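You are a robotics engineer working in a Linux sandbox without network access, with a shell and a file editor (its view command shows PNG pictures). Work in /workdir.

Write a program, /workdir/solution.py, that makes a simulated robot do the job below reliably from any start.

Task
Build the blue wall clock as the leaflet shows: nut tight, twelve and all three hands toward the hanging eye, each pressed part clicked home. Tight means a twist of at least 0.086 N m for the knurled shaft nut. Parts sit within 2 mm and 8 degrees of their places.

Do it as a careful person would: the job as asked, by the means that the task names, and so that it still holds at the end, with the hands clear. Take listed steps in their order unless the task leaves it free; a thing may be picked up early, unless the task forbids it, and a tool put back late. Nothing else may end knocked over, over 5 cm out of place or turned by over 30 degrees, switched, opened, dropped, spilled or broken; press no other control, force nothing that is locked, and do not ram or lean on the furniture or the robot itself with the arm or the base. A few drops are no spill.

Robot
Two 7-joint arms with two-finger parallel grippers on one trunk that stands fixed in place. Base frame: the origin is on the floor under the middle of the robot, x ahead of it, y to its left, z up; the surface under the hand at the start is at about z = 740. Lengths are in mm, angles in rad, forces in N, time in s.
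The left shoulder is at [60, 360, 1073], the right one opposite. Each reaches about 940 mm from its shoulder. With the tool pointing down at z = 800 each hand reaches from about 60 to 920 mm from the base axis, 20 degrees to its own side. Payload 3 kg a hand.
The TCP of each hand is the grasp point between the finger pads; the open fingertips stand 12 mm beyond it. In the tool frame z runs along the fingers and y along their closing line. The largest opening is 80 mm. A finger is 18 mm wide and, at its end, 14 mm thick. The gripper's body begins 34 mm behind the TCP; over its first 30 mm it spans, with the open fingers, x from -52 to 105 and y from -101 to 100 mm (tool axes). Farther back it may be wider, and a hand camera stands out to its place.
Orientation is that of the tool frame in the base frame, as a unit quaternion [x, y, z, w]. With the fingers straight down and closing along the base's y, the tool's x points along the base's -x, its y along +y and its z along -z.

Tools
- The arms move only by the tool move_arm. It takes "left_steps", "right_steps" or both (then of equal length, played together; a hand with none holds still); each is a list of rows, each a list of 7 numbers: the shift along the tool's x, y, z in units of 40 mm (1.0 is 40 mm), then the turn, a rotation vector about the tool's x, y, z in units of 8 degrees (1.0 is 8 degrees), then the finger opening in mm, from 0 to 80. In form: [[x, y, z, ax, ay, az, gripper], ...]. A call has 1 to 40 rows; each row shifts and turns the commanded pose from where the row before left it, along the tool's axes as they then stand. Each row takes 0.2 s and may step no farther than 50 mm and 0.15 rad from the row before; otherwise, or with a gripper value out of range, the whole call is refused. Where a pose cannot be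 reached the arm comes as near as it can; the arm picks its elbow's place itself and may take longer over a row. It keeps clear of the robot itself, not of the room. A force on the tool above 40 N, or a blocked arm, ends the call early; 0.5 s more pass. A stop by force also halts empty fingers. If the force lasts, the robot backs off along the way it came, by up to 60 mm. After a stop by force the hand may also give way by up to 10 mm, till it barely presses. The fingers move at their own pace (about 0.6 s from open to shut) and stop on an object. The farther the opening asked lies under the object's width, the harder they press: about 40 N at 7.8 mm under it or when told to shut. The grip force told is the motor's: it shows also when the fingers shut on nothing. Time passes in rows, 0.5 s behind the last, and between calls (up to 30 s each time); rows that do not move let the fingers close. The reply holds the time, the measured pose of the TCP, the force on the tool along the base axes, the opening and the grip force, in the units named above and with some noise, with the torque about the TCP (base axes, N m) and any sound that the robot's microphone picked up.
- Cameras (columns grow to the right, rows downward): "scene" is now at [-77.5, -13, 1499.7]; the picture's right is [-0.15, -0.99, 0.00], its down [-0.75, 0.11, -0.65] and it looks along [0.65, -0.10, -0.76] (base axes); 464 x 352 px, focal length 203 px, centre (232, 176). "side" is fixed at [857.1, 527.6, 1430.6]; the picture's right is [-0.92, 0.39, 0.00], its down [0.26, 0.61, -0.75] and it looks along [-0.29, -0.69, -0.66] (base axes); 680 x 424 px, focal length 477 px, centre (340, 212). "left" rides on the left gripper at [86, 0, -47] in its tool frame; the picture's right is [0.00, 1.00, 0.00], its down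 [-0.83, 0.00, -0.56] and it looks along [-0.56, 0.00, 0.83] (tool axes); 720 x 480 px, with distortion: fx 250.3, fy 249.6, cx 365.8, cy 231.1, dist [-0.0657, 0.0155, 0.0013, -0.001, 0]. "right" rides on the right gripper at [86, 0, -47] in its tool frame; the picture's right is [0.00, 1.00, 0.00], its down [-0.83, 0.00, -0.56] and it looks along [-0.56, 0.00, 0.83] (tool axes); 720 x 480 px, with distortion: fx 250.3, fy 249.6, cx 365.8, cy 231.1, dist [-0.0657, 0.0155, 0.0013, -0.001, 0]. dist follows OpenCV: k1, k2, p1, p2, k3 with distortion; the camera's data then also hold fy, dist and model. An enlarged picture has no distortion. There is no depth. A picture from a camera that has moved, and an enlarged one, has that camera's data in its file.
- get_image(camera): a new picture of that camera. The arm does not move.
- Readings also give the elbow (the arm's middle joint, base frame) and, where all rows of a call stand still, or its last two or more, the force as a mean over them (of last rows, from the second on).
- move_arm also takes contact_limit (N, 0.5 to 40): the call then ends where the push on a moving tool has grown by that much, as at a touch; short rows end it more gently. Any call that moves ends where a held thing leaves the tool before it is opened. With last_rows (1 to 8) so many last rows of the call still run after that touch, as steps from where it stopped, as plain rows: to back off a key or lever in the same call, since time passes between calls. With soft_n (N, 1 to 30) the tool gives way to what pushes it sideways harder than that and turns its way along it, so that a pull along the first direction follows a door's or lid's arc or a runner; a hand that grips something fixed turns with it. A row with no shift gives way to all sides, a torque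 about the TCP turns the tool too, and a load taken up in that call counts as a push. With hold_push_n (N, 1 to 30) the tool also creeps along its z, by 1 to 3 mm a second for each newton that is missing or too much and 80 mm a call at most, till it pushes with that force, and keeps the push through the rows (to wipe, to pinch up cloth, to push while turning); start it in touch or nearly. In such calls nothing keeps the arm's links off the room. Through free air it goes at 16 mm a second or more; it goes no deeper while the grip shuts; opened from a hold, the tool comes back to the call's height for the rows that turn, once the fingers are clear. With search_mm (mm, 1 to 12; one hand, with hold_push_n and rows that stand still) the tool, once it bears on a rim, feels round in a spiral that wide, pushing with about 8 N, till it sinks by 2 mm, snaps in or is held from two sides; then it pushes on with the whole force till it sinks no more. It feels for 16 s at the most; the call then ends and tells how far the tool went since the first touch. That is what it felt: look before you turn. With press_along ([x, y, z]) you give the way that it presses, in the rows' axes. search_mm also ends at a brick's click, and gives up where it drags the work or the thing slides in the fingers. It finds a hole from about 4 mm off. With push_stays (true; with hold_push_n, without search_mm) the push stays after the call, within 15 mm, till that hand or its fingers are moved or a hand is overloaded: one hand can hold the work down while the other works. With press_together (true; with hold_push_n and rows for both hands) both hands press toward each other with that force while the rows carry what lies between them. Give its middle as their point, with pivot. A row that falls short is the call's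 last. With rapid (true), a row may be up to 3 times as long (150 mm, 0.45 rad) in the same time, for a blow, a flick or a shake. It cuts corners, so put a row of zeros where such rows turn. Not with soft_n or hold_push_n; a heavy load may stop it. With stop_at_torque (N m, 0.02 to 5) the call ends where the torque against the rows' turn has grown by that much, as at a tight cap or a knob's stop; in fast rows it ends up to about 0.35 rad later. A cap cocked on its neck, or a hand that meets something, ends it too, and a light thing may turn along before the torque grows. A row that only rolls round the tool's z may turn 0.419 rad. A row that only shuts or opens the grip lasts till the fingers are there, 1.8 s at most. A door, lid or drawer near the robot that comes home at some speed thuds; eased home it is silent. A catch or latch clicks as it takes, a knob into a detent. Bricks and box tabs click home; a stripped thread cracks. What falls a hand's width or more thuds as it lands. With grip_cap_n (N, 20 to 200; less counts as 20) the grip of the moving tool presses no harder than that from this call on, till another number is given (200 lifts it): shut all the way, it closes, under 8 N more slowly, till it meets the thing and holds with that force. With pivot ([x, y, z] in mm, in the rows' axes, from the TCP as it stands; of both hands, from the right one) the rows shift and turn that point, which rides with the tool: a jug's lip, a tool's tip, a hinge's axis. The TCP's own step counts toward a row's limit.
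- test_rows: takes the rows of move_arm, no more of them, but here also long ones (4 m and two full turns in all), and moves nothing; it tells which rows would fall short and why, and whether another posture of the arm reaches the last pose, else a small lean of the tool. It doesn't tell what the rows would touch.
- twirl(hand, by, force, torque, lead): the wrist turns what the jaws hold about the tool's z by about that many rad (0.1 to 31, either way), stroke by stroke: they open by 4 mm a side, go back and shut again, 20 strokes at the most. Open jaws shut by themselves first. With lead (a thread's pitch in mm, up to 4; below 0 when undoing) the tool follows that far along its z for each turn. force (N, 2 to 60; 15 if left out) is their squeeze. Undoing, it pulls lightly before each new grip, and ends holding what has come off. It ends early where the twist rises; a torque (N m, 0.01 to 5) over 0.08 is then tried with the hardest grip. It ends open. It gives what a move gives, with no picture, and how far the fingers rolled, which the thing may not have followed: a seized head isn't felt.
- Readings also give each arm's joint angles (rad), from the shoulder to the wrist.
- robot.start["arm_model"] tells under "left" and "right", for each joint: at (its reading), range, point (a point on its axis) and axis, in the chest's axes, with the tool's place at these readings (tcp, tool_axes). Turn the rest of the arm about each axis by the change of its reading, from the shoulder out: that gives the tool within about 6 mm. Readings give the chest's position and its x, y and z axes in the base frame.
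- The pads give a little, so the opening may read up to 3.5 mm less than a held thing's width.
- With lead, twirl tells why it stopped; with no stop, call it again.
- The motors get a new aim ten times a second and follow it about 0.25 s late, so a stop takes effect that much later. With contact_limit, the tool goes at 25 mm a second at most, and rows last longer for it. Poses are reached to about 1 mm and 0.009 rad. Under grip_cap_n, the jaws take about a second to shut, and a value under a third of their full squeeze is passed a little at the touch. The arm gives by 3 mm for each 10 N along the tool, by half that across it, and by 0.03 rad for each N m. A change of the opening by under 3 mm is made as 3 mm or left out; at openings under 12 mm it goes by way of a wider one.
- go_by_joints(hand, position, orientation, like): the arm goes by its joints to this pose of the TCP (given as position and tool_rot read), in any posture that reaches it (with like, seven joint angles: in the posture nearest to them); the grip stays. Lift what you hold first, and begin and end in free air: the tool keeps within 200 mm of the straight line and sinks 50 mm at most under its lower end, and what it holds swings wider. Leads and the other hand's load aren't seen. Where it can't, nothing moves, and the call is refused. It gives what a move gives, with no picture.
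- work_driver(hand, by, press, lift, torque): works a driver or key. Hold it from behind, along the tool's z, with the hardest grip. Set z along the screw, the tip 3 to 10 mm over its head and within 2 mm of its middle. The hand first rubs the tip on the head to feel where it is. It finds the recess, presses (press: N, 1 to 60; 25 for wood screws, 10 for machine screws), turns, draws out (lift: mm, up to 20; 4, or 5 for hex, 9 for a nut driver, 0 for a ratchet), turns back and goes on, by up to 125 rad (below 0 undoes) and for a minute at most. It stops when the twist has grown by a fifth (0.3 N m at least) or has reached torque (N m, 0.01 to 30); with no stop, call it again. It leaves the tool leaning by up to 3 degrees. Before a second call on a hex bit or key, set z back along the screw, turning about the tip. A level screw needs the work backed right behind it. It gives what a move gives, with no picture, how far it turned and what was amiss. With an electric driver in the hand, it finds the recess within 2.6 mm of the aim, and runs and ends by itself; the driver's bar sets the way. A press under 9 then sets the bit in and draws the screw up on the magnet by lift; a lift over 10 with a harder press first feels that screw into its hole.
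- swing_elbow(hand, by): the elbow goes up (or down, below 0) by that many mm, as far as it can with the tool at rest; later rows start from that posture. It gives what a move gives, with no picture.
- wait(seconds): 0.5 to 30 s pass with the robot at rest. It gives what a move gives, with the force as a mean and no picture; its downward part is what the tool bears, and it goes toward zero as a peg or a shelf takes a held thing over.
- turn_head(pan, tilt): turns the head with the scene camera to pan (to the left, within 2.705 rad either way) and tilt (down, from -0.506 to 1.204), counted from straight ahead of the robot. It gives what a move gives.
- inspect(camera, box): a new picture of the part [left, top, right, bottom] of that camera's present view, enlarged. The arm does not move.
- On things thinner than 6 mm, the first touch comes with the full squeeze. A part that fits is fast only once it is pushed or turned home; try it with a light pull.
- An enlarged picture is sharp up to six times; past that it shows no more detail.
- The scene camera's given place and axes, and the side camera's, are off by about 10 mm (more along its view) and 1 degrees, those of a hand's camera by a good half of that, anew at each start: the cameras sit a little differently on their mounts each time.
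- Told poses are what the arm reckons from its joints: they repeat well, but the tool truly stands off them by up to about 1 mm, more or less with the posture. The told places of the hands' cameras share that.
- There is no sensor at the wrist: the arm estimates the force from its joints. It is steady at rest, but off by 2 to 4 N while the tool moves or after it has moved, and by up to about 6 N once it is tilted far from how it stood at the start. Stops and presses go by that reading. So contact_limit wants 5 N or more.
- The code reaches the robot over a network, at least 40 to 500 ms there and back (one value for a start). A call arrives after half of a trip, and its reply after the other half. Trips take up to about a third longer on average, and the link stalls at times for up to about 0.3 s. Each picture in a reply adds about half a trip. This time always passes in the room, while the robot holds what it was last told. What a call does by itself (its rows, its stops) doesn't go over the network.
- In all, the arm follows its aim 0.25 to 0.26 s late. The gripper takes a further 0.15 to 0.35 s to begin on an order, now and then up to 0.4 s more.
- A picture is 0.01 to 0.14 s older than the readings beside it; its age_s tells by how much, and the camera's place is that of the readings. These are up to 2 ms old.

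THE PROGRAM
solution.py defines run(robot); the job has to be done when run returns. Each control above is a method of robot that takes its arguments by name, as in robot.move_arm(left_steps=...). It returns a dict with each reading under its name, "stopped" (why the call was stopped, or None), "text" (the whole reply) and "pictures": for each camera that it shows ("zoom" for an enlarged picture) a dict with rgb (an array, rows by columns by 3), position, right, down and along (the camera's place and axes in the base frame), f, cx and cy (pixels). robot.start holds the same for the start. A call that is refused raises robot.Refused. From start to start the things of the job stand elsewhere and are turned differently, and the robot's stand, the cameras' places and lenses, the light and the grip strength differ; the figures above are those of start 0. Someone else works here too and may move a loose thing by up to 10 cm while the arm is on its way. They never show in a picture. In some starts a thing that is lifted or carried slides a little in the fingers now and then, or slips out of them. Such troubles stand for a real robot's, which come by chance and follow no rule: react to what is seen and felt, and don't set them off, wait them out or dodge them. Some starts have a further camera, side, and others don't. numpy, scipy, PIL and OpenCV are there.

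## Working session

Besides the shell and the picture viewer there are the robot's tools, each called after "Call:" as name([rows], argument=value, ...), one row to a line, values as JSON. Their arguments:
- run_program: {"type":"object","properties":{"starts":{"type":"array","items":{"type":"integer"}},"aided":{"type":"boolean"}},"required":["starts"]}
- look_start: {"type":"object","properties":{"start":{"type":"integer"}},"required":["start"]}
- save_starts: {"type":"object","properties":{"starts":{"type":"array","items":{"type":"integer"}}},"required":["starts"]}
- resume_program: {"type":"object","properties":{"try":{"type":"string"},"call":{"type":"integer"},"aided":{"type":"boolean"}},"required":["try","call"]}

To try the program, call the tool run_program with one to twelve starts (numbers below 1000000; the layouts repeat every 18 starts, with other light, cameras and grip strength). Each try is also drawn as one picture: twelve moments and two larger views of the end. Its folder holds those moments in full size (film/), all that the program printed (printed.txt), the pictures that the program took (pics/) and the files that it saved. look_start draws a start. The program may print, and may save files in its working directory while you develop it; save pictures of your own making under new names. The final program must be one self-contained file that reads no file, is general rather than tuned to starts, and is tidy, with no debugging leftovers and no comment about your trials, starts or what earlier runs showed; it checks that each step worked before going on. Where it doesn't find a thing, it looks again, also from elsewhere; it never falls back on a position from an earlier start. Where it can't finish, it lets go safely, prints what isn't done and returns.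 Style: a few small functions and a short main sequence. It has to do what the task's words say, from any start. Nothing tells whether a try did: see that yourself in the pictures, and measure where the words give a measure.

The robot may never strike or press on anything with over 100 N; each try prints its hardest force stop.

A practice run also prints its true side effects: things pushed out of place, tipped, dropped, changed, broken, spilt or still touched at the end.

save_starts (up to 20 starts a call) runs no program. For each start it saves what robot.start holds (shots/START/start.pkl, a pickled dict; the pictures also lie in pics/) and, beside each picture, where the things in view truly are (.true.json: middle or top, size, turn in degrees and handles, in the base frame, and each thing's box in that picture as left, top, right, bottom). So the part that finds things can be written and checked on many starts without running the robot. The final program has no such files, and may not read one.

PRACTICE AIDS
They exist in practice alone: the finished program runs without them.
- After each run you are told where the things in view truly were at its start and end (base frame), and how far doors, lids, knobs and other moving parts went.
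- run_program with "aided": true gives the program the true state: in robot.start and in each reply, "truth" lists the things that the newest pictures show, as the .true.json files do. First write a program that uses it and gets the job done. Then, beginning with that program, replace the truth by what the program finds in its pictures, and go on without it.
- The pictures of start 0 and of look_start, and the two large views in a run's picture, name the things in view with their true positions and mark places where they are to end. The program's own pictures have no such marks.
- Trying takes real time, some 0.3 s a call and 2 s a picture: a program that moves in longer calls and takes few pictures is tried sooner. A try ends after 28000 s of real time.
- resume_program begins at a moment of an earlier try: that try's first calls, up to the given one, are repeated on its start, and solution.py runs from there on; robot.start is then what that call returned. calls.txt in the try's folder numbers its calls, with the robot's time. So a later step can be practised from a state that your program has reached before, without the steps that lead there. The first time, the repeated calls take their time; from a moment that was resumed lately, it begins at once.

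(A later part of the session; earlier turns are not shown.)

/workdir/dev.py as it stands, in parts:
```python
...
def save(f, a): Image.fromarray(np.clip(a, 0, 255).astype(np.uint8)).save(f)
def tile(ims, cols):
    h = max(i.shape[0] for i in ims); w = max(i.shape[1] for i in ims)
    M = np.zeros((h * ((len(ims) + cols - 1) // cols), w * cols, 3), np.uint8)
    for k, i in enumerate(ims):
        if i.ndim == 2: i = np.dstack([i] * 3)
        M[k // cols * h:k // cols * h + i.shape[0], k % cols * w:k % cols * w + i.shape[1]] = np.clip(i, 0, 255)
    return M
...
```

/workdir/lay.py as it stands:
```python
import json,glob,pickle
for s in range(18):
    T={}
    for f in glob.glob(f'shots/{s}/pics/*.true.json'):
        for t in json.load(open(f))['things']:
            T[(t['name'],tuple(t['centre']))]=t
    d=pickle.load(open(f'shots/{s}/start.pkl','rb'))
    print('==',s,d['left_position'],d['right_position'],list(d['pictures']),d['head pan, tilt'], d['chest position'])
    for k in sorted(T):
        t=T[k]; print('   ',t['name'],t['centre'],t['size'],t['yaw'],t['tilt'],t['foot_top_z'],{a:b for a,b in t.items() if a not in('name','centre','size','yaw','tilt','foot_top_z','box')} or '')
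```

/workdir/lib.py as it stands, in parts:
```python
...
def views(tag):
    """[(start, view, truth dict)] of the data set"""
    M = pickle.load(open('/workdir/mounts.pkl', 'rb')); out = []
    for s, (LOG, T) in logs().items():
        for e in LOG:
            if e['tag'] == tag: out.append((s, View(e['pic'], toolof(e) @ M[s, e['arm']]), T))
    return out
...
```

```bash
cd /workdir && cat dev.py lib.py base.py && cat solution.py && cat t10.py && python3 lay.py
```

```text
import numpy as np, cv2, pickle, json, glob, math
from scipy.spatial.transform import Rotation as Rot
from scipy.optimize import least_squares
from PIL import Image
np.set_printoptions(precision=3, suppress=True, linewidth=160)
def loadpic(f):
    d = json.load(open(f.replace('.png', '.json')))
    d = {k: (np.array(v) if isinstance(v, list) else v) for k, v in d.items()}
    d['rgb'] = np.array(Image.open(f).convert('RGB')); return d
def save(f, a): Image.fromarray(np.clip(a, 0, 255).astype(np.uint8)).save(f)
def tile(ims, cols):
    h = max(i.shape[0] for i in ims); w = max(i.shape[1] for i in ims)
    M = np.zeros((h * ((len(ims) + cols - 1) // cols), w * cols, 3), np.uint8)
    for k, i in enumerate(ims):
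        if i.ndim == 2: i = np.dstack([i] * 3)
        M[k // cols * h:k // cols * h + i.shape[0], k % cols * w:k % cols * w + i.shape[1]] = np.clip(i, 0, 255)
    return M
def logs():
    out = {}
    for f in sorted(glob.glob('/workdir/runs/007_start*/log.pkl')):
        out[int(f.split('start')[1].split('/')[0])] = pickle.load(open(f, 'rb'))
    return out
from dev import *
for _f in sorted(glob.glob('/workdir/src/[a-f]_*.py')): exec(open(_f).read())
NOM = pose(86.2, 0, -47.4); NOM[:3, :3] = Rot.from_euler('zxy', [90, 0, -34.27], degrees=True).as_matrix()
def toolof(e):
    c = e['pic']; m = np.eye(4); m[:3, :3] = Rot.from_matrix(np.c_[c['right'], c['down'], c['along']]).as_matrix() @ NOM[:3, :3].T
    m[:3, 3] = e['rep'][e['arm'] + '_position']; return m
def draw(view, m, model, crop=None, zoom=1):
    im = np.clip(view.rgb, 0, 255).astype(np.uint8).copy()
    E = placed(m, model(carry(inv(m), view.eye)))
    off, st, uv, n = view.edge_offsets(E, 3)
    x0 = y0 = 0
    if crop is not None:
        x0, y0 = np.maximum(uv.min(0) - crop, 0).astype(int); x1, y1 = (uv.max(0) + crop).astype(int); im = im[y0:y1, x0:x1]
    if im.size == 0: return np.zeros((10, 10, 3), np.uint8)
    if zoom > 20: zoom = zoom / max(im.shape[:2])
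    im = cv2.resize(im, None, fx=zoom, fy=zoom, interpolation=cv2.INTER_CUBIC)
    for p, o, s in zip(uv, off, st):
        q = (p - [x0, y0] + .5) * zoom - .5
        cv2.circle(im, tuple(np.round(q * 8).astype(int)), 8, (0, 255, 0) if s > .3 and abs(o) < 1.5 else (255, 0, 255), -1, cv2.LINE_AA, 3)
    return im
def fitparams(items, mk, p0, free, reaches=(8, 4, 3), pfree=(0, 1, 5), show=True, gauge=False):
    """items: list of (pose, [(view, extra)]) ; mk(p, extra)->model; optimise named params and poses"""
    p = dict(p0); poses = [m.copy() for m, _ in items]; k = len(pfree)
    def unpack(x):
        q = dict(p); q.update(zip(free, x)); ms = []
        for i, m in enumerate(poses):
            d = np.zeros(6); d[list(pfree)] = x[len(free) + k * i:len(free) + k * i + k]
            mm = m.copy(); mm[:3, 3] += d[:3]; mm[:3, :3] = Rot.from_rotvec(np.radians(d[3:])).as_matrix() @ m[:3, :3]; ms.append(mm)
        return q, ms
    for reach in reaches:
        obs = []
        for i, (m, (_, vs)) in enumerate(zip(poses, items)):
            for v, ex in vs:
                eye = carry(inv(m), v.eye); off, st, uv, n = v.edge_offsets(placed(m, mk(p, ex)(eye)), reach)
                obs.append((i, v, ex, eye, uv + off[:, None] * n, n, np.sqrt(st)))
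        def f(x):
            q, ms = unpack(x)
            return np.concatenate([((v.pixels(carry(ms[i], mk(q, ex)(eye)[:, :3])) - t) * n).sum(1) * w for i, v, ex, eye, t, n, w in obs] + [.3 * (x - x0)] + ([300 * np.mean([np.r_[m[:3, 3], np.degrees(Rot.from_matrix(m[:3, :3]).as_rotvec())] for m in ms], 0)] if gauge else []))
        x0 = np.r_[[p[a] for a in free], np.zeros(k * len(poses))]
        x = x0.copy(); nfix = len(x0) + (6 if gauge else 0)
        for sc in (reach / 2, reach / 4, reach / 8):
            e = f(x); w = 1 / np.sqrt(1 + (e / sc) ** 2); w[-nfix:] = 1
            r = least_squares(lambda y: f(y) * w, x, max_nfev=3); x = r.x
        p, poses = unpack(r.x)
    if show: print({a: round(float(p[a]), 2) for a in free}, 'med', np.median(np.abs(r.fun)).round(2))
    return p, poses
def views(tag):
    """[(start, view, truth dict)] of the data set"""
    M = pickle.load(open('/workdir/mounts.pkl', 'rb')); out = []
    for s, (LOG, T) in logs().items():
        for e in LOG:
            if e['tag'] == tag: out.append((s, View(e['pic'], toolof(e) @ M[s, e['arm']]), T))
    return out
def truth(T, name):
    ts = [t for t in T if t['name'] == name]; t = ts[0]
    return pose(*t['centre'][:2], t['foot_top_z'][0], t['yaw'])
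def ortho(v, m, z, half, res, grid=10):
    n = int(2 * half / res); g = (np.arange(n) - (n - 1) / 2) * res; X, Y = np.meshgrid(g, -g)
    im = np.clip(v.colours(carry(m, np.stack([X, Y, X * 0 + z], -1))) * 1.3, 0, 255).astype(np.uint8).copy()
    if grid:
        for a in np.arange(-(half // grid), half // grid + 1) * grid:
            for b in np.arange(-(half // grid), half // grid + 1) * grid:
                cv2.circle(im, (round(a / res + (n - 1) / 2), round(b / res + (n - 1) / 2)), 1 if a or b else 3, (0, 255, 0), -1)
    return im
import numpy as np, cv2, math
from scipy.spatial.transform import Rotation as Rot
from PIL import Image

def down(yaw=0.0, tilt=0.0):
    """tool pointing down, yaw (deg) about base z; tilt (deg) about tool y"""
    return Rot.from_euler('z', yaw, degrees=True).as_matrix() @ np.diag([-1., 1, -1]) @ Rot.from_euler('y', tilt, degrees=True).as_matrix()

class Arm:
    def __init__(s, robot, name):
        s.r, s.n = robot, name
        s.take(robot.start)
        s.g = min(80, s.w)
    def take(s, rep):
        s.rep = rep
        s.p = np.array(rep[s.n + '_position'], float)
        s.R = Rot.from_quat(rep[s.n + '_tool_rot']).as_matrix()
        s.w = rep[s.n + '_gripper_width']
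        s.f = np.array(rep[s.n + '_force'])
        return rep
    def rows(s, p, R=None, g=None, step=45, turn=0.14):
        R = s.R if R is None else R
        g = s.g if g is None else g
        p = np.array(p, float)
        rv = Rot.from_matrix(s.R.T @ R).as_rotvec()
        n = max(1, math.ceil(np.linalg.norm(p - s.p) / step), math.ceil(np.linalg.norm(rv) / turn))
        out = []
        for i in range(n):
            Ri = s.R @ Rot.from_rotvec(rv * i / n).as_matrix()
            out.append([*(Ri.T @ (p - s.p) / n / 40), *(rv / n / math.radians(8)), g])
        return [[float(v) for v in r] for r in out]
    def go(s, p, R=None, g=None, step=45, **kw):
        rows = s.rows(p, R, g, step)
        if g is not None: s.g = g
        for i in range(0, len(rows), 40):
            rep = s.take(s.r.move_arm(**{s.n + '_steps': rows[i:i + 40]}, **kw))
        return rep

def proj(c, P):
    """base point(s) -> pixel"""
    P = np.asarray(P, float) - c['position']
    z = P @ c['along']; x = P @ c['right'] / z; y = P @ c['down'] / z
    if 'dist' in c:
        k1, k2, p1, p2, k3 = c['dist']; r2 = x * x + y * y
        q = 1 + r2 * (k1 + r2 * (k2 + r2 * k3))
        x, y = x * q + 2 * p1 * x * y + p2 * (r2 + 2 * x * x), y * q + p1 * (r2 + 2 * y * y) + 2 * p2 * x * y
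    return np.stack([c['cx'] + c['f'] * x, c['cy'] + c.get('fy', c['f']) * y], -1)

import pickle
LOG = []
def zoom(robot, A, P, half, tag=''):
    cam = dict(robot.start['pictures'][A.n])
    cam['position'] = A.p + A.R @ [86, 0, -47]; cam['right'] = A.R @ [0, 1, 0]; cam['down'] = A.R @ [-.826, 0, -.564]; cam['along'] = A.R @ [-.564, 0, .826]
    u, v = proj(cam, P)
    h = max(40, half * 250 / np.linalg.norm(np.array(P) - cam['position']))
    u = np.clip(u, 1.5 * h, 720 - 1.5 * h); v = np.clip(v, h, 480 - h)
    rep = robot.inspect(camera=A.n, box=[int(u - 1.5 * h), int(v - h), int(u + 1.5 * h), int(v + h)])
    LOG.append(dict(tag=tag, pic=rep['pictures']['zoom'], rep={k: v for k, v in A.rep.items() if k != 'pictures'}, arm=A.n))
    return rep
import numpy as np, cv2, math
from scipy.spatial.transform import Rotation as Rot
from PIL import Image

def down(yaw=0.0, tilt=0.0):
    """tool pointing down, yaw (deg) about base z; tilt (deg) about tool y"""
    return Rot.from_euler('z', yaw, degrees=True).as_matrix() @ np.diag([-1., 1, -1]) @ Rot.from_euler('y', tilt, degrees=True).as_matrix()

class Arm:
    def __init__(s, robot, name):
        s.r, s.n = robot, name
        s.take(robot.start)
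        s.g = min(80, s.w)
    def take(s, rep):
        s.rep = rep
        s.p = np.array(rep[s.n + '_position'], float)
        s.R = Rot.from_quat(rep[s.n + '_tool_rot']).as_matrix()
        s.w = rep[s.n + '_gripper_width']
        s.f = np.array(rep[s.n + '_force'])
        return rep
    def rows(s, p, R=None, g=None, step=45, turn=0.14):
        R = s.R if R is None else R
        g = s.g if g is None else g
        p = np.array(p, float)
        rv = Rot.from_matrix(s.R.T @ R).as_rotvec()
        n = max(1, math.ceil(np.linalg.norm(p - s.p) / step), math.ceil(np.linalg.norm(rv) / turn))
        out = []
        for i in range(n):
            Ri = s.R @ Rot.from_rotvec(rv * i / n).as_matrix()
            out.append([*(Ri.T @ (p - s.p) / n / 40), *(rv / n / math.radians(8)), g])
        return [[float(v) for v in r] for r in out]
    def go(s, p, R=None, g=None, step=45, **kw):
        rows = s.rows(p, R, g, step)
        if g is not None: s.g = g
        for i in range(0, len(rows), 40):
            rep = s.take(s.r.move_arm(**{s.n + '_steps': rows[i:i + 40]}, **kw))
        return rep

def proj(c, P):
    """base point(s) -> pixel"""
    P = np.asarray(P, float) - c['position']
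    z = P @ c['along']; x = P @ c['right'] / z; y = P @ c['down'] / z
    if 'dist' in c:
        k1, k2, p1, p2, k3 = c['dist']; r2 = x * x + y * y
        q = 1 + r2 * (k1 + r2 * (k2 + r2 * k3))
        x, y = x * q + 2 * p1 * x * y + p2 * (r2 + 2 * x * x), y * q + p1 * (r2 + 2 * y * y) + 2 * p2 * x * y
    return np.stack([c['cx'] + c['f'] * x, c['cy'] + c.get('fy', c['f']) * y], -1)

import pickle
LOG = []
def zoom(robot, A, P, half, tag=''):
    cam = dict(robot.start['pictures'][A.n])
    cam['position'] = A.p + A.R @ [86, 0, -47]; cam['right'] = A.R @ [0, 1, 0]; cam['down'] = A.R @ [-.826, 0, -.564]; cam['along'] = A.R @ [-.564, 0, .826]
    u, v = proj(cam, P)
    h = max(40, half * 250 / np.linalg.norm(np.array(P) - cam['position']))
    u = np.clip(u, 1.5 * h, 720 - 1.5 * h); v = np.clip(v, h, 480 - h)
    rep = robot.inspect(camera=A.n, box=[int(u - 1.5 * h), int(v - h), int(u + 1.5 * h), int(v + h)])
    LOG.append(dict(tag=tag, pic=rep['pictures']['zoom'], rep={k: v for k, v in A.rep.items() if k != 'pictures'}, arm=A.n))
    return rep

def run(robot):
    L = Arm(robot, 'left'); R = Arm(robot, 'right')
    T = {}
    def note(rep):
        for t in rep.get('truth', []):
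            T[(t['name'], tuple(t['centre']))] = t
    note(robot.start)
    def pic(A, tag, box=None):
        rep = robot.inspect(camera=A.n, box=box) if box else robot.get_image(camera=A.n)
        note(rep)
        LOG.append(dict(tag=tag, pic=rep['pictures']['zoom' if box else A.n], rep={k: v for k, v in A.rep.items() if k != 'pictures'}, arm=A.n))
    R.go([560, -260, 1060], down(0, 15)); L.go([560, 290, 1060], down(0, 15))
    for A in (L, R):
        pic(A, 'survey'); pic(A, 'surveyz', [0, 0, 720, 480])
        for g in (80, 50, 16):
            A.go(A.p, A.R, g); A.take(robot.wait(seconds=.5))
            pic(A, f'fing{g}', [195, 250, 525, 470] if g == 80 else [240, 260, 480, 420])
        A.go(A.p, A.R, 80)
    get = lambda n: np.array([t['centre'] for t in T.values() if t['name'] == n]).mean(0)
    def visit(A, name, half, dz=90, dx=0, yaw=0):
        P = get(name); Rm = down(yaw)
        A.go(P + Rm @ [-dx, 0, -dz], Rm)
        note(zoom(robot, A, P, half, name))
    R.go([450, -350, 1000], down(0))
    for yaw in (0, 60, -60, -120):
        visit(L, 'blue dial pan', 70, 80, 0, yaw)
    visit(L, 'blue dial pan', 70, 120, 50, 0)
    visit(L, 'wooden clock case', 85, 100, -30)
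    visit(L, 'quartz clock movement', 45, 80, -10)
    visit(L, 'quartz clock movement', 45, 80, -10, 70)
    visit(L, 'clock battery', 35, 80, 0)
    visit(L, 'brass shaft washer', 55, 80, 10)
    for n in ('rubber shaft washer', 'brass shaft washer', 'knurled shaft nut'):
        visit(L, n, 16, 35, 0)
    L.go([450, 350, 900]); 
    visit(R, 'hour stud', 40, 60, 0)
    visit(R, 'long clock hand', 55, 80, 10)
    for n in ('short clock hand', 'long clock hand', 'sweep hand'):
        visit(R, n, 25, 35, -15)
    R.go(R.p + [0, 0, 60])
    visit(R, 'glazed clock bezel', 85, 100, 0)
    pickle.dump((LOG, list(T.values())), open('log.pkl', 'wb'))
    ax = int(robot.start['left_position'][0]) % 3
    out = open('fine.txt', 'w')
    for d in [0.15] * 22 + [-0.15] * 22:
        row = [0, 0, 0, 0, 0, 0, 80]; row[ax] = d / 40
        rep = robot.move_arm(left_steps=[row], right_steps=[row]); L.take(rep); R.take(rep)
        print(ax, d, L.p, rep['left_tool_rot'], rep['left_joint angles'], R.p, file=out, flush=True)
from lib import *
def rect(x0,x1,y0,y1,z,c,n=10,ends=True):
    P=[(x0,y0),(x1,y0),(x1,y1),(x0,y1)]; E=[]
    for i in range(4):
        a,b=np.array([*P[i],z]),np.array([*P[(i+1)%4],z]); E.append(line(a,b,c,norm(b-a)/n))
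    return E
def ln(a,b,c,n): a,b=np.array(a,float),np.array(b,float); return line(a,b,c,norm(b-a)/n)
def rib(a,b,w,z0,z1,eye):
    # silhouette of a wall from a to b: top or bottom edge by the side the eye is on
    a,b=np.array(a,float),np.array(b,float); E=[]
    for u,v in ((a,b),(b,a)):
        t=(v-u)/norm(v-u); n=np.array([t[1],-t[0]]); z=z0 if (eye[:2]-u)@n>w/2 else z1
        E.append(ln((*(u+n*w/2),z),(*(v+n*w/2),z),LIGHT,10))
    return E
def case(p,ex):
    def model(eye):
        b=bearing(eye); r=p['r']
        E=[circle(p['ro'],p['zt'],ANY,40,middle=b+180,span=200),circle(p['ri'],p['zi'],DARK,60)]
        for sx in(-1,1): E+=[circle(p['hr'],p['hz'],DARK,10,(sx*p['hx'],p['hy']))]
        for a,c in (((-r,-27),(-r,27)),((r,-27),(r,27)),((-27,-r),(27,-r)),((-27,r),(-9,r)),((9,r),(27,r))): E+=rib(a,c,p['w'],p['z0'],p['z1'],eye)
        E+=[circle(p['er'],p['ez'],(.7,.3,-.65),16,(0,p['ey']),90,240)]
        return np.vstack(E)
    return model
p=dict(ro=68,ri=62.5,zt=23,zi=23,hr=2.3,hz=23,hx=38,hy=38.5,r=30,w=3,z0=4,z1=10,er=11,ez=23,ey=84)
V=views('wooden clock case'); items=[]
for s,v,T in V:
    m,q=fit([(v,case(p,0))],truth(T,'wooden clock case')@pose(y=-13.5),(2,2,0,0,0,1),2); items.append((m,[(v,0)]))
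p,ms=fitparams(items,case,p,[a for a in p if a!='zt'],pfree=(0,1,2,5))
print([round(m[2,3]-740,1) for m in ms])
ims=[draw(items[i][1][0][0],ms[i],case(p,0),15,560) for i in (0,4)]
def mov(p,ex):
    def model(eye):
        z=p['z']; h=p['h']
        E=[ln((h,-10,z),(h,h,z),ANY,10),ln((h,h,z),(-h,h,z),ANY,10),ln((-h,h,z),(-h,-10,z),ANY,10),ln((-25,p['by'],z),(25,p['by'],z),ANY,10)]
        E+=rect(p['m0'],p['m1'],p['my']-p['mw'],p['my']+p['mw'],z,LIGHT,4)
        x,y,a,w=p['px'],p['py'],p['pa'],p['pw']
        pts=[(w,w),(w,a),(-w,a),(-w,w),(-a,w),(-a,-w),(-w,-w),(-w,-a),(w,-a),(w,-w),(a,-w),(a,w)]
        E+=[ln((x+pts[i][0],y+pts[i][1],z),(x+pts[(i+1)%12][0],y+pts[(i+1)%12][1],z),LIGHT,3) for i in range(12)]
< truncated lines 292-436 >
...59.0, 761.0] 
    short clock hand [390.0, -140.0, 760.0] [11.0, 41.0, 3.0] -86.0 0 [759.0, 762.0] 
    sweep hand [403.0, -250.0, 761.0] [9.0, 70.0, 4.0] -86.0 0 [759.0, 763.0] 
    wooden clock case [596.0, 42.0, 751.0] [136.0, 163.0, 23.0] -104.0 0 [740.0, 763.0] 
== 8 [387.0, 384.2, 1022.7] [673.6, -126.3, 1048.2] ['scene', 'right', 'left', 'side'] [0.218, 0.852] [-0.0, -0.0, 1073.1]
    blue dial pan [654.0, 353.0, 760.0] [128.0, 128.0, 28.0] -120.0 0 [746.0, 774.0] 
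    brass shaft washer [436.0, 346.0, 760.0] [19.0, 19.0, 1.0] -100.0 0 [759.0, 760.0] 
    clock battery [385.0, 504.0, 747.0] [50.0, 14.0, 14.0] -161.0 0 [740.0, 754.0] 
    glazed clock bezel [739.0, -111.0, 747.0] [166.0, 134.0, 14.0] 156.0 0 [740.0, 755.0] 
    hour stud [442.0, 70.0, 761.0] [11.0, 11.0, 11.0] -95.0 0 [756.0, 767.0] 
    hour stud [446.0, 114.0, 761.0] [11.0, 11.0, 11.0] -95.0 0 [756.0, 767.0] 
    hour stud [485.0, 66.0, 761.0] [11.0, 11.0, 11.0] -95.0 0 [756.0, 767.0] 
    hour stud [489.0, 110.0, 761.0] [11.0, 11.0, 11.0] -95.0 0 [756.0, 767.0] 
    knurled shaft nut [426.0, 292.0, 762.0] [17.0, 17.0, 6.0] -100.0 0 [759.0, 764.0] 
    long clock hand [455.0, -40.0, 760.0] [10.0, 57.0, 3.0] -95.0 0 [759.0, 762.0] 
    quartz clock movement [432.0, 200.0, 759.0] [56.0, 66.0, 37.0] -76.0 0 [740.0, 777.0] 
    rubber shaft washer [446.0, 400.0, 760.0] [21.0, 21.0, 2.0] -100.0 0 [759.0, 761.0] 
    short clock hand [451.0, 16.0, 760.0] [11.0, 41.0, 3.0] -95.0 0 [759.0, 762.0] 
    sweep hand [447.0, -94.0, 761.0] [9.0, 70.0, 4.0] -95.0 0 [759.0, 763.0] 
    washer board [444.0, 391.0, 750.0] [260.0, 100.0, 21.0] -100.0 0 [740.0, 761.0] 
    wooden clock case [672.0, 117.0, 751.0] [136.0, 163.0, 23.0] 148.0 0 [740.0, 763.0] 
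== 9 [561.0, 279.1, 1044.6] [606.3, -226.4, 1048.9] ['scene', 'right', 'left', 'side'] [0.08, 0.805] [0.0, 0.0, 1073.0]
    blue dial pan [707.0, 220.0, 760.0] [128.0, 128.0, 28.0] -92.0 0 [746.0, 774.0] 
    brass shaft washer [510.0, 211.0, 760.0] [19.0, 19.0, 1.0] -80.0 0 [759.0, 760.0] 
    clock battery [426.0, 389.0, 747.0] [50.0, 14.0, 14.0] -97.0 0 [740.0, 754.0] 
    glazed clock bezel [690.0, -172.0, 747.0] [166.0, 134.0, 14.0] 75.0 0 [740.0, 755.0] 
    hour stud [515.0, 3.0, 761.0] [11.0, 11.0, 11.0] -91.0 0 [756.0, 767.0] 
    hour stud [516.0, 47.0, 761.0] [11.0, 11.0, 11.0] -91.0 0 [756.0, 767.0] 
    hour stud [559.0, 3.0, 761.0] [11.0, 11.0, 11.0] -91.0 0 [756.0, 767.0] 
    hour stud [560.0, 47.0, 761.0] [11.0, 11.0, 11.0] -91.0 0 [756.0, 767.0] 
    knurled shaft nut [520.0, 157.0, 762.0] [17.0, 17.0, 6.0] -80.0 0 [759.0, 764.0] 
    long clock hand [537.0, -105.0, 760.0] [10.0, 57.0, 3.0] -91.0 0 [759.0, 762.0] 
    quartz clock movement [697.0, 349.0, 759.0] [56.0, 66.0, 37.0] -69.0 0 [740.0, 777.0] 
    rubber shaft washer [501.0, 265.0, 760.0] [21.0, 21.0, 2.0] -80.0 0 [759.0, 761.0] 
    short clock hand [529.0, -50.0, 760.0] [11.0, 41.0, 3.0] -91.0 0 [759.0, 762.0] 
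    sweep hand [532.0, -160.0, 761.0] [9.0, 70.0, 4.0] -91.0 0 [759.0, 763.0] 
    washer board [503.0, 255.0, 750.0] [260.0, 100.0, 21.0] -80.0 0 [740.0, 761.0] 
    wooden clock case [701.0, 29.0, 751.0] [136.0, 163.0, 23.0] -82.0 0 [740.0, 763.0] 
== 10 [575.5, 329.5, 1051.1] [644.3, -217.3, 1040.5] ['scene', 'right', 'left', 'side'] [0.066, 0.794] [-0.0, 0.2, 1073.2]
    blue dial pan [804.0, 201.0, 760.0] [128.0, 128.0, 28.0] -119.0 0 [746.0, 774.0] 
    brass shaft washer [592.0, 241.0, 760.0] [19.0, 19.0, 1.0] -105.0 0 [759.0, 760.0] 
    clock battery [553.0, 271.0, 756.0] [50.0, 14.0, 14.0] -83.0 11 [748.0, 764.0] 
    glazed clock bezel [792.0, -224.0, 747.0] [166.0, 134.0, 14.0] -46.0 0 [740.0, 755.0] 
    hands board [567.0, -193.0, 750.0] [270.0, 100.0, 21.0] -91.0 0 [740.0, 761.0] 
    hour stud [546.0, -124.0, 761.0] [11.0, 11.0, 11.0] -91.0 0 [756.0, 767.0] 
    hour stud [546.0, -80.0, 761.0] [11.0, 11.0, 11.0] -91.0 0 [756.0, 767.0] 
    hour stud [590.0, -125.0, 761.0] [11.0, 11.0, 11.0] -91.0 0 [756.0, 767.0] 
    hour stud [590.0, -81.0, 761.0] [11.0, 11.0, 11.0] -91.0 0 [756.0, 767.0] 
    knurled shaft nut [577.0, 188.0, 762.0] [17.0, 17.0, 6.0] -105.0 0 [759.0, 764.0] 
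    long clock hand [568.0, -233.0, 760.0] [10.0, 57.0, 3.0] -91.0 0 [759.0, 762.0] 
    quartz clock movement [637.0, -2.0, 759.0] [56.0, 66.0, 37.0] 165.0 0 [740.0, 777.0] 
    rubber shaft washer [606.0, 294.0, 760.0] [21.0, 21.0, 2.0] -105.0 0 [759.0, 761.0] 
    short clock hand [560.0, -177.0, 760.0] [11.0, 41.0, 3.0] -91.0 0 [759.0, 762.0] 
    sweep hand [563.0, -288.0, 761.0] [9.0, 70.0, 4.0] -91.0 0 [759.0, 763.0] 
    wooden clock case [799.0, 24.0, 751.0] [136.0, 163.0, 23.0] -91.0 0 [740.0, 763.0] 
== 11 [549.3, 274.4, 1044.6] [543.6, -228.1, 1061.8] ['scene', 'right', 'left', 'side'] [-0.056, 0.799] [-0.0, 0.1, 1073.0]
    blue dial pan [761.0, 248.0, 760.0] [128.0, 128.0, 28.0] -94.0 0 [746.0, 774.0] 
    brass shaft washer [557.0, 176.0, 760.0] [19.0, 19.0, 1.0] -80.0 0 [759.0, 760.0] 
    clock battery [595.0, 170.0, 756.0] [50.0, 14.0, 14.0] -90.0 0 [749.0, 763.0] 
    glazed clock bezel [736.0, -150.0, 747.0] [166.0, 134.0, 14.0] -41.0 0 [740.0, 755.0] 
    hour stud [525.0, -95.0, 761.0] [11.0, 11.0, 11.0] -87.0 0 [756.0, 767.0] 
    hour stud [528.0, -139.0, 761.0] [11.0, 11.0, 11.0] -87.0 0 [756.0, 767.0] 
    hour stud [569.0, -93.0, 761.0] [11.0, 11.0, 11.0] -87.0 0 [756.0, 767.0] 
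    hour stud [572.0, -136.0, 761.0] [11.0, 11.0, 11.0] -87.0 0 [756.0, 767.0] 
    knurled shaft nut [566.0, 121.0, 762.0] [17.0, 17.0, 6.0] -80.0 0 [759.0, 764.0] 
    long clock hand [557.0, -245.0, 760.0] [10.0, 57.0, 3.0] -87.0 0 [759.0, 762.0] 
    quartz clock movement [543.0, -3.0, 759.0] [56.0, 66.0, 37.0] -135.0 0 [740.0, 777.0] 
    rubber shaft washer [547.0, 230.0, 760.0] [21.0, 21.0, 2.0] -80.0 0 [759.0, 761.0] 
    short clock hand [545.0, -191.0, 760.0] [11.0, 41.0, 3.0] -87.0 0 [759.0, 762.0] 
    sweep hand [556.0, -301.0, 761.0] [9.0, 70.0, 4.0] -87.0 0 [759.0, 763.0] 
    washer board [549.0, 220.0, 750.0] [260.0, 100.0, 21.0] -80.0 0 [740.0, 761.0] 
    wooden clock case [765.0, 64.0, 751.0] [136.0, 163.0, 23.0] -86.0 0 [740.0, 763.0] 
== 12 [537.9, 393.6, 1006.9] [494.6, -140.2, 1040.7] ['scene', 'right', 'left', 'side'] [-0.019, 0.918] [-0.1, -0.1, 1072.9]
    blue dial pan [610.0, 314.0, 760.0] [128.0, 128.0, 28.0] -72.0 0 [746.0, 774.0] 
    brass shaft washer [421.0, 243.0, 760.0] [19.0, 19.0, 1.0] -88.0 0 [759.0, 760.0] 
    clock battery [374.0, 274.0, 756.0] [50.0, 14.0, 14.0] 109.0 0 [749.0, 763.0] 
    dial rest [610.0, 314.0, 746.0] [72.0, 72.0, 12.0] -72.0 0 [740.0, 752.0] 
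    glazed clock bezel [522.0, -114.0, 747.0] [166.0, 134.0, 14.0] -94.0 0 [740.0, 755.0] 
    hour stud [348.0, -65.0, 761.0] [11.0, 11.0, 11.0] -90.0 0 [756.0, 767.0] 
    hour stud [348.0, -21.0, 761.0] [11.0, 11.0, 11.0] -90.0 0 [756.0, 767.0] 
    hour stud [392.0, -65.0, 761.0] [11.0, 11.0, 11.0] -90.0 0 [756.0, 767.0] 
    hour stud [392.0, -21.0, 761.0] [11.0, 11.0, 11.0] -90.0 0 [756.0, 767.0] 
    knurled shaft nut [423.0, 189.0, 762.0] [17.0, 17.0, 6.0] -88.0 0 [759.0, 764.0] 
    long clock hand [371.0, -173.0, 760.0] [10.0, 57.0, 3.0] -90.0 0 [759.0, 762.0] 
    quartz clock movement [412.0, 58.0, 759.0] [56.0, 66.0, 37.0] -92.0 0 [740.0, 777.0] 
    rubber shaft washer [418.0, 298.0, 760.0] [21.0, 21.0, 2.0] -88.0 0 [759.0, 761.0] 
    short clock hand [362.0, -118.0, 760.0] [11.0, 41.0, 3.0] -90.0 0 [759.0, 762.0] 
    sweep hand [367.0, -228.0, 761.0] [9.0, 70.0, 4.0] -90.0 0 [759.0, 763.0] 
    wooden clock case [607.0, 100.0, 751.0] [136.0, 163.0, 23.0] -76.0 0 [740.0, 763.0] 
== 13 [570.9, 367.6, 1043.1] [588.6, -111.4, 1045.4] ['scene', 'right', 'left', 'side'] [0.178, 0.813] [0.2, -0.0, 1073.0]
    blue dial pan [750.0, 366.0, 760.0] [128.0, 128.0, 28.0] -101.0 0 [746.0, 774.0] 
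    brass shaft washer [553.0, 291.0, 760.0] [19.0, 19.0, 1.0] -93.0 0 [759.0, 760.0] 
    clock battery [601.0, 507.0, 747.0] [50.0, 14.0, 14.0] -140.0 0 [740.0, 754.0] 
    glazed clock bezel [738.0, -78.0, 747.0] [166.0, 134.0, 14.0] 75.0 0 [740.0, 755.0] 
    hour stud [544.0, 10.0, 761.0] [11.0, 11.0, 11.0] -102.0 0 [756.0, 767.0] 
    hour stud [553.0, 53.0, 761.0] [11.0, 11.0, 11.0] -102.0 0 [756.0, 767.0] 
    hour stud [587.0, 1.0, 761.0] [11.0, 11.0, 11.0] -102.0 0 [756.0, 767.0] 
    hour stud [596.0, 44.0, 761.0] [11.0, 11.0, 11.0] -102.0 0 [756.0, 767.0] 
    knurled shaft nut [551.0, 236.0, 762.0] [17.0, 17.0, 6.0] -93.0 0 [759.0, 764.0] 
    long clock hand [544.0, -100.0, 760.0] [10.0, 57.0, 3.0] -102.0 0 [759.0, 762.0] 
    quartz clock movement [584.0, 134.0, 759.0] [56.0, 66.0, 37.0] -107.0 0 [740.0, 777.0] 
    rubber shaft washer [556.0, 346.0, 760.0] [21.0, 21.0, 2.0] -93.0 0 [759.0, 761.0] 
    short clock hand [547.0, -45.0, 760.0] [11.0, 41.0, 3.0] -102.0 0 [759.0, 762.0] 
    sweep hand [529.0, -153.0, 761.0] [9.0, 70.0, 4.0] -102.0 0 [759.0, 763.0] 
    washer board [555.0, 336.0, 750.0] [260.0, 100.0, 21.0] -93.0 0 [740.0, 761.0] 
    wooden clock case [749.0, 116.0, 751.0] [136.0, 163.0, 23.0] -98.0 0 [740.0, 763.0] 
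== 14 [475.8, 353.9, 1035.9] [551.8, -147.9, 979.6] ['scene', 'right', 'left', 'side'] [0.133, 0.801] [-0.1, -0.0, 1072.9]
    blue dial pan [719.0, 362.0, 760.0] [128.0, 128.0, 28.0] -82.0 0 [746.0, 774.0] 
    brass shaft washer [545.0, 322.0, 760.0] [19.0, 19.0, 1.0] -83.0 0 [759.0, 760.0] 
    clock battery [604.0, 460.0, 747.0] [50.0, 14.0, 14.0] -176.0 0 [740.0, 754.0] 
    glazed clock bezel [763.0, -111.0, 747.0] [166.0, 134.0, 14.0] 162.0 0 [740.0, 755.0] 
    hands board [530.0, -85.0, 750.0] [270.0, 100.0, 21.0] -95.0 0 [740.0, 761.0] 
    hour stud [514.0, -15.0, 761.0] [11.0, 11.0, 11.0] -95.0 0 [756.0, 767.0] 
    hour stud [518.0, 29.0, 761.0] [11.0, 11.0, 11.0] -95.0 0 [756.0, 767.0] 
    hour stud [558.0, -19.0, 761.0] [11.0, 11.0, 11.0] -95.0 0 [756.0, 767.0] 
    hour stud [561.0, 25.0, 761.0] [11.0, 11.0, 11.0] -95.0 0 [756.0, 767.0] 
    knurled shaft nut [552.0, 267.0, 762.0] [17.0, 17.0, 6.0] -83.0 0 [759.0, 764.0] 
    long clock hand [529.0, -125.0, 760.0] [10.0, 57.0, 3.0] -95.0 0 [759.0, 762.0] 
    quartz clock movement [568.0, 159.0, 759.0] [56.0, 66.0, 37.0] 147.0 0 [740.0, 777.0] 
    rubber shaft washer [538.0, 376.0, 760.0] [21.0, 21.0, 2.0] -83.0 0 [759.0, 761.0] 
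    short clock hand [524.0, -69.0, 760.0] [11.0, 41.0, 3.0] -95.0 0 [759.0, 762.0] 
    sweep hand [521.0, -179.0, 761.0] [9.0, 70.0, 4.0] -95.0 0 [759.0, 763.0] 
    wooden clock case [726.0, 147.0, 751.0] [136.0, 163.0, 23.0] -80.0 0 [740.0, 763.0] 
== 15 [570.0, 161.7, 978.5] [563.7, -271.4, 1080.2] ['scene', 'right', 'left', 'side'] [-0.066, 0.867] [0.1, -0.0, 1073.1]
    blue dial pan [605.0, 179.0, 760.0] [128.0, 128.0, 28.0] -83.0 0 [746.0, 774.0] 
    brass shaft washer [457.0, 176.0, 760.0] [19.0, 19.0, 1.0] -91.0 0 [759.0, 760.0] 
    clock battery [559.0, 321.0, 747.0] [50.0, 14.0, 14.0] 39.0 29 [737.0, 757.0] 
    dial rest [605.0, 179.0, 746.0] [72.0, 72.0, 12.0] -83.0 0 [740.0, 752.0] 
    glazed clock bezel [730.0, -268.0, 747.0] [166.0, 134.0, 14.0] 84.0 0 [740.0, 755.0] 
    hour stud [426.0, -121.0, 761.0] [11.0, 11.0, 11.0] -82.0 0 [756.0, 767.0] 
    hour stud [432.0, -164.0, 761.0] [11.0, 11.0, 11.0] -82.0 0 [756.0, 767.0] 
    hour stud [469.0, -115.0, 761.0] [11.0, 11.0, 11.0] -82.0 0 [756.0, 767.0] 
    hour stud [476.0, -158.0, 761.0] [11.0, 11.0, 11.0] -82.0 0 [756.0, 767.0] 
    knurled shaft nut [456.0, 121.0, 762.0] [17.0, 17.0, 6.0] -91.0 0 [759.0, 764.0] 
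    long clock hand [470.0, -268.0, 760.0] [10.0, 57.0, 3.0] -82.0 0 [759.0, 762.0] 
    quartz clock movement [430.0, -7.0, 759.0] [56.0, 66.0, 37.0] -138.0 0 [740.0, 777.0] 
    rubber shaft washer [458.0, 231.0, 760.0] [21.0, 21.0, 2.0] -91.0 0 [759.0, 761.0] 
    short clock hand [454.0, -215.0, 760.0] [11.0, 41.0, 3.0] -82.0 0 [759.0, 762.0] 
    sweep hand [475.0, -323.0, 761.0] [9.0, 70.0, 4.0] -82.0 0 [759.0, 763.0] 
    wooden clock case [639.0, -44.0, 751.0] [136.0, 163.0, 23.0] -88.0 0 [740.0, 763.0] 
== 16 [485.1, 366.6, 1004.5] [522.4, -90.8, 1049.8] ['scene', 'right', 'left', 'side'] [0.014, 1.025] [-0.0, 0.1, 1073.0]
    blue dial pan [566.0, 345.0, 760.0] [128.0, 128.0, 28.0] -97.0 0 [746.0, 774.0] 
    brass shaft washer [410.0, 269.0, 760.0] [19.0, 19.0, 1.0] -90.0 0 [759.0, 760.0] 
    clock battery [332.0, 238.0, 747.0] [50.0, 14.0, 14.0] 108.0 0 [740.0, 754.0] 
    dial rest [566.0, 345.0, 746.0] [72.0, 72.0, 12.0] -97.0 0 [740.0, 752.0] 
    glazed clock bezel [600.0, -56.0, 747.0] [166.0, 134.0, 14.0] 110.0 0 [740.0, 755.0] 
    hour stud [369.0, -43.0, 761.0] [11.0, 11.0, 11.0] -94.0 0 [756.0, 767.0] 
    hour stud [372.0, 0.0, 761.0] [11.0, 11.0, 11.0] -94.0 0 [756.0, 767.0] 
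    hour stud [413.0, -46.0, 761.0] [11.0, 11.0, 11.0] -94.0 0 [756.0, 767.0] 
    hour stud [416.0, -3.0, 761.0] [11.0, 11.0, 11.0] -94.0 0 [756.0, 767.0] 
    knurled shaft nut [410.0, 214.0, 762.0] [17.0, 17.0, 6.0] -90.0 0 [759.0, 764.0] 
    long clock hand [385.0, -153.0, 760.0] [10.0, 57.0, 3.0] -94.0 0 [759.0, 762.0] 
    quartz clock movement [403.0, 84.0, 759.0] [56.0, 66.0, 37.0] -87.0 0 [740.0, 777.0] 
    rubber shaft washer [410.0, 324.0, 760.0] [21.0, 21.0, 2.0] -90.0 0 [759.0, 761.0] 
    short clock hand [380.0, -97.0, 760.0] [11.0, 41.0, 3.0] -94.0 0 [759.0, 762.0] 
    sweep hand [378.0, -207.0, 761.0] [9.0, 70.0, 4.0] -94.0 0 [759.0, 763.0] 
    wooden clock case [563.0, 166.0, 751.0] [136.0, 163.0, 23.0] 93.0 0 [740.0, 763.0] 
== 17 [527.9, 373.5, 1015.4] [603.5, -184.7, 991.8] ['scene', 'right', 'left', 'side'] [0.152, 0.799] [-0.1, 0.0, 1073.0]
    blue dial pan [725.0, 303.0, 760.0] [128.0, 128.0, 28.0] -99.0 0 [746.0, 774.0] 
    brass shaft washer [535.0, 297.0, 760.0] [19.0, 19.0, 1.0] -98.0 0 [759.0, 760.0] 
    clock battery [482.0, 390.0, 753.0] [50.0, 14.0, 14.0] -10.0 13 [740.0, 765.0] 
    glazed clock bezel [758.0, -148.0, 747.0] [166.0, 134.0, 14.0] -169.0 0 [740.0, 755.0] 
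    hour stud [553.0, 49.0, 761.0] [11.0, 11.0, 11.0] -87.0 0 [756.0, 767.0] 
    hour stud [555.0, 5.0, 761.0] [11.0, 11.0, 11.0] -87.0 0 [756.0, 767.0] 
    hour stud [597.0, 52.0, 761.0] [11.0, 11.0, 11.0] -87.0 0 [756.0, 767.0] 
    hour stud [599.0, 8.0, 761.0] [11.0, 11.0, 11.0] -87.0 0 [756.0, 767.0] 
    knurled shaft nut [528.0, 243.0, 762.0] [17.0, 17.0, 6.0] -98.0 0 [759.0, 764.0] 
    long clock hand [585.0, -101.0, 760.0] [10.0, 57.0, 3.0] -87.0 0 [759.0, 762.0] 
    quartz clock movement [562.0, 145.0, 759.0] [56.0, 66.0, 37.0] 38.0 0 [740.0, 777.0] 
    rubber shaft washer [543.0, 352.0, 760.0] [21.0, 21.0, 2.0] -98.0 0 [759.0, 761.0] 
    short clock hand [573.0, -47.0, 760.0] [11.0, 41.0, 3.0] -87.0 0 [759.0, 762.0] 
    sweep hand [584.0, -156.0, 761.0] [9.0, 70.0, 4.0] -87.0 0 [759.0, 763.0] 
    washer board [542.0, 342.0, 750.0] [260.0, 100.0, 21.0] -98.0 0 [740.0, 761.0] 
    wooden clock case [741.0, 108.0, 751.0] [136.0, 163.0, 23.0] -89.0 0 [740.0, 763.0] 
```

```bash
cd /workdir && sed -n 28,80p t10.py; ls start0/pics; cat shots/0/pics/000_left.true.json | head -c 3000
```

```text
p,ms=fitparams(items,case,p,[a for a in p if a!='zt'],pfree=(0,1,2,5))
print([round(m[2,3]-740,1) for m in ms])
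ims=[draw(items[i][1][0][0],ms[i],case(p,0),15,560) for i in (0,4)]
def mov(p,ex):
    def model(eye):
        z=p['z']; h=p['h']
        E=[ln((h,-10,z),(h,h,z),ANY,10),ln((h,h,z),(-h,h,z),ANY,10),ln((-h,h,z),(-h,-10,z),ANY,10),ln((-25,p['by'],z),(25,p['by'],z),ANY,10)]
        E+=rect(p['m0'],p['m1'],p['my']-p['mw'],p['my']+p['mw'],z,LIGHT,4)
        x,y,a,w=p['px'],p['py'],p['pa'],p['pw']
        pts=[(w,w),(w,a),(-w,a),(-w,w),(-a,w),(-a,-w),(-w,-w),(-w,-a),(w,-a),(w,-w),(a,-w),(a,w)]
        E+=[ln((x+pts[i][0],y+pts[i][1],z),(x+pts[(i+1)%12][0],y+pts[(i+1)%12][1],z),LIGHT,3) for i in range(12)]
        E+=[ln((p['o0'],p['oy'],z),(p['o0']+6,p['oy'],z),LIGHT,4),ln((p['t0'],p['oy'],z),(p['t0']+6,p['oy'],z),LIGHT,4),ln((p['o1'],20,z),(p['o1'],26,z),LIGHT,5),ln((p['o2'],24,z),(p['o2'],20,z),LIGHT,5)]
        return np.vstack(E)
    return model
p=dict(z=17.5,h=28,by=-10.5,m0=-24,m1=-18.5,my=-3,mw=1.4,px=21,py=-3.5,pa=3.9,pw=.75,o0=-7,t0=1,oy=17,o1=-2.7,o2=-4.6)
V=views('quartz clock movement'); items=[]
for k in range(0,16,2):
    s,v,T=V[k]; vs=[V[k][1],V[k+1][1]]
    m,q=fit([(v,mov(p,0)) for v in vs],truth(T,'quartz clock movement')@pose(y=-5),(2,2,1,0,0,1),1.5); items.append((m,[(v,0) for v in vs]))
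p,ms=fitparams(items,mov,p,[a for a in p if a not in('z','o0','t0')],pfree=(0,1,2,5))
print([round(m[2,3]-740,1) for m in ms])
ims+=[draw(items[1][1][1][0],ms[1],mov(p,0),35,560)]
save('/tmp/a.png',tile(ims,3))
000_left.json
000_left.png
000_right.json
000_right.png
000_scene.json
000_scene.png
000_side.json
000_side.png
{"time_s": 0.0, "things": [{"name": "wooden clock case", "centre": [750.0, -16.0, 751.0], "size": [136.0, 163.0, 23.0], "yaw": -106.0, "tilt": 0, "foot_top_z": [740.0, 763.0], "box": [251, 243, 330, 314]}, {"name": "rubber shaft washer", "centre": [560.0, 171.0, 760.0], "size": [21.0, 21.0, 2.0], "yaw": -90.0, "tilt": 0, "foot_top_z": [759.0, 761.0], "box": [395, 180, 411, 196]}, {"name": "blue dial pan", "centre": [715.0, 158.0, 760.0], "size": [128.0, 128.0, 28.0], "yaw": -83.0, "tilt": 0, "foot_top_z": [746.0, 774.0], "box": [350, 239, 427, 303]}, {"name": "brass shaft washer", "centre": [561.0, 116.0, 760.0], "size": [19.0, 19.0, 1.0], "yaw": -90.0, "tilt": 0, "foot_top_z": [759.0, 760.0], "box": [355, 181, 370, 194]}, {"name": "quartz clock movement", "centre": [579.0, -30.0, 759.0], "size": [56.0, 66.0, 37.0], "yaw": 17.0, "tilt": 0, "foot_top_z": [740.0, 777.0], "box": [232, 173, 287, 220]}, {"name": "clock battery", "centre": [458.0, 83.0, 747.0], "size": [50.0, 14.0, 14.0], "yaw": -90.0, "tilt": 0, "foot_top_z": [740.0, 754.0], "box": [313, 98, 356, 111]}, {"name": "knurled shaft nut", "centre": [561.0, 61.0, 762.0], "size": [17.0, 17.0, 6.0], "yaw": -90.0, "tilt": 0, "foot_top_z": [759.0, 764.0], "box": [315, 181, 329, 195]}, {"name": "hour stud", "centre": [554.0, -120.0, 761.0], "size": [11.0, 11.0, 11.0], "yaw": -79.0, "tilt": 0, "foot_top_z": [756.0, 767.0], "box": [187, 180, 197, 189]}, {"name": "hour stud", "centre": [510.0, -129.0, 761.0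], "size": [11.0, 11.0, 11.0], "yaw": -79.0, "tilt": 0, "foot_top_z": [756.0, 767.0], "box": [168, 149, 178, 158]}, {"name": "hour stud", "centre": [562.0, -164.0, 761.0], "size": [11.0, 11.0, 11.0], "yaw": -79.0, "tilt": 0, "foot_top_z": [756.0, 767.0], "box": [160, 186, 170, 194]}, {"name": "hour stud", "centre": [519.0, -172.0, 761.0], "size": [11.0, 11.0, 11.0], "yaw": -79.0, "tilt": 0, "foot_top_z": [756.0, 767.0], "box": [140, 155, 151, 165]}, {"name": "short clock hand", "centre": [544.0, -221.0, 760.0], "size": [11.0, 41.0, 3.0], "yaw": -79.0, "tilt": 0, "foot_top_z": [759.0, 762.0], "box": [109, 163, 134, 191]}, {"name": "long clock hand", "centre": [563.0, -274.0, 760.0], "size": [10.0, 57.0, 3.0], "yaw": -79.0, "tilt": 0, "foot_top_z": [759.0, 762.0], "box": [79, 171, 112, 207]}, {"name": "sweep hand", "centre": [571.0, -328.0, 761.0], "size": [9.0, 70.0, 4.0], "yaw": -79.0, "tilt": 0, "foot_top_z": [759.0, 763.0], "box": [44, 172, 86, 215]}, {"name": "glazed clock bezel", "centre": [724.0, -310.0, 747.0], "size": [166.0, 134.0, 14.0], "yaw": -89.0, "tilt": 0, "foot_top_z": [740.0, 755.0], "box": [91, 234, 179, 294]}, {"name": "washer board", "centre": [560.0, 161.0, 750.0], "size": [260.0, 100.0, 21.0], "yaw": -90.0, "tilt": 0, "foot_top_z": [740.0, 761.0], "box": [297, 147, 498, 216]}]}
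```

View /workdir/start0/pics/000_side.png

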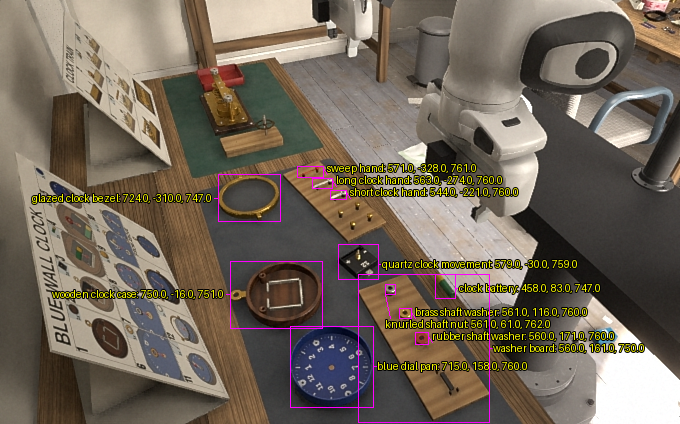

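```bash
cd /workdir && cat > /tmp/v1.py <<'E'
import sys; sys.path.insert(0,'/workdir')
from lib import *
ims=[]
for tag in ('quartz clock movement',):
    V=views(tag)
    for k in (0,1,6,7): ims.append(V[k][1].rgb*1.3)
save('/tmp/a.png',tile(ims,2))
ims=[]
for tag in ('rubber shaft washer','knurled shaft nut','hour stud','short clock hand','sweep hand','clock battery'):
    V=views(tag); ims.append(V[1][1].rgb*1.1)
save('/tmp/b.png',tile(ims,2))
E
python3 /tmp/v1.py
```

```text
(no output)
```

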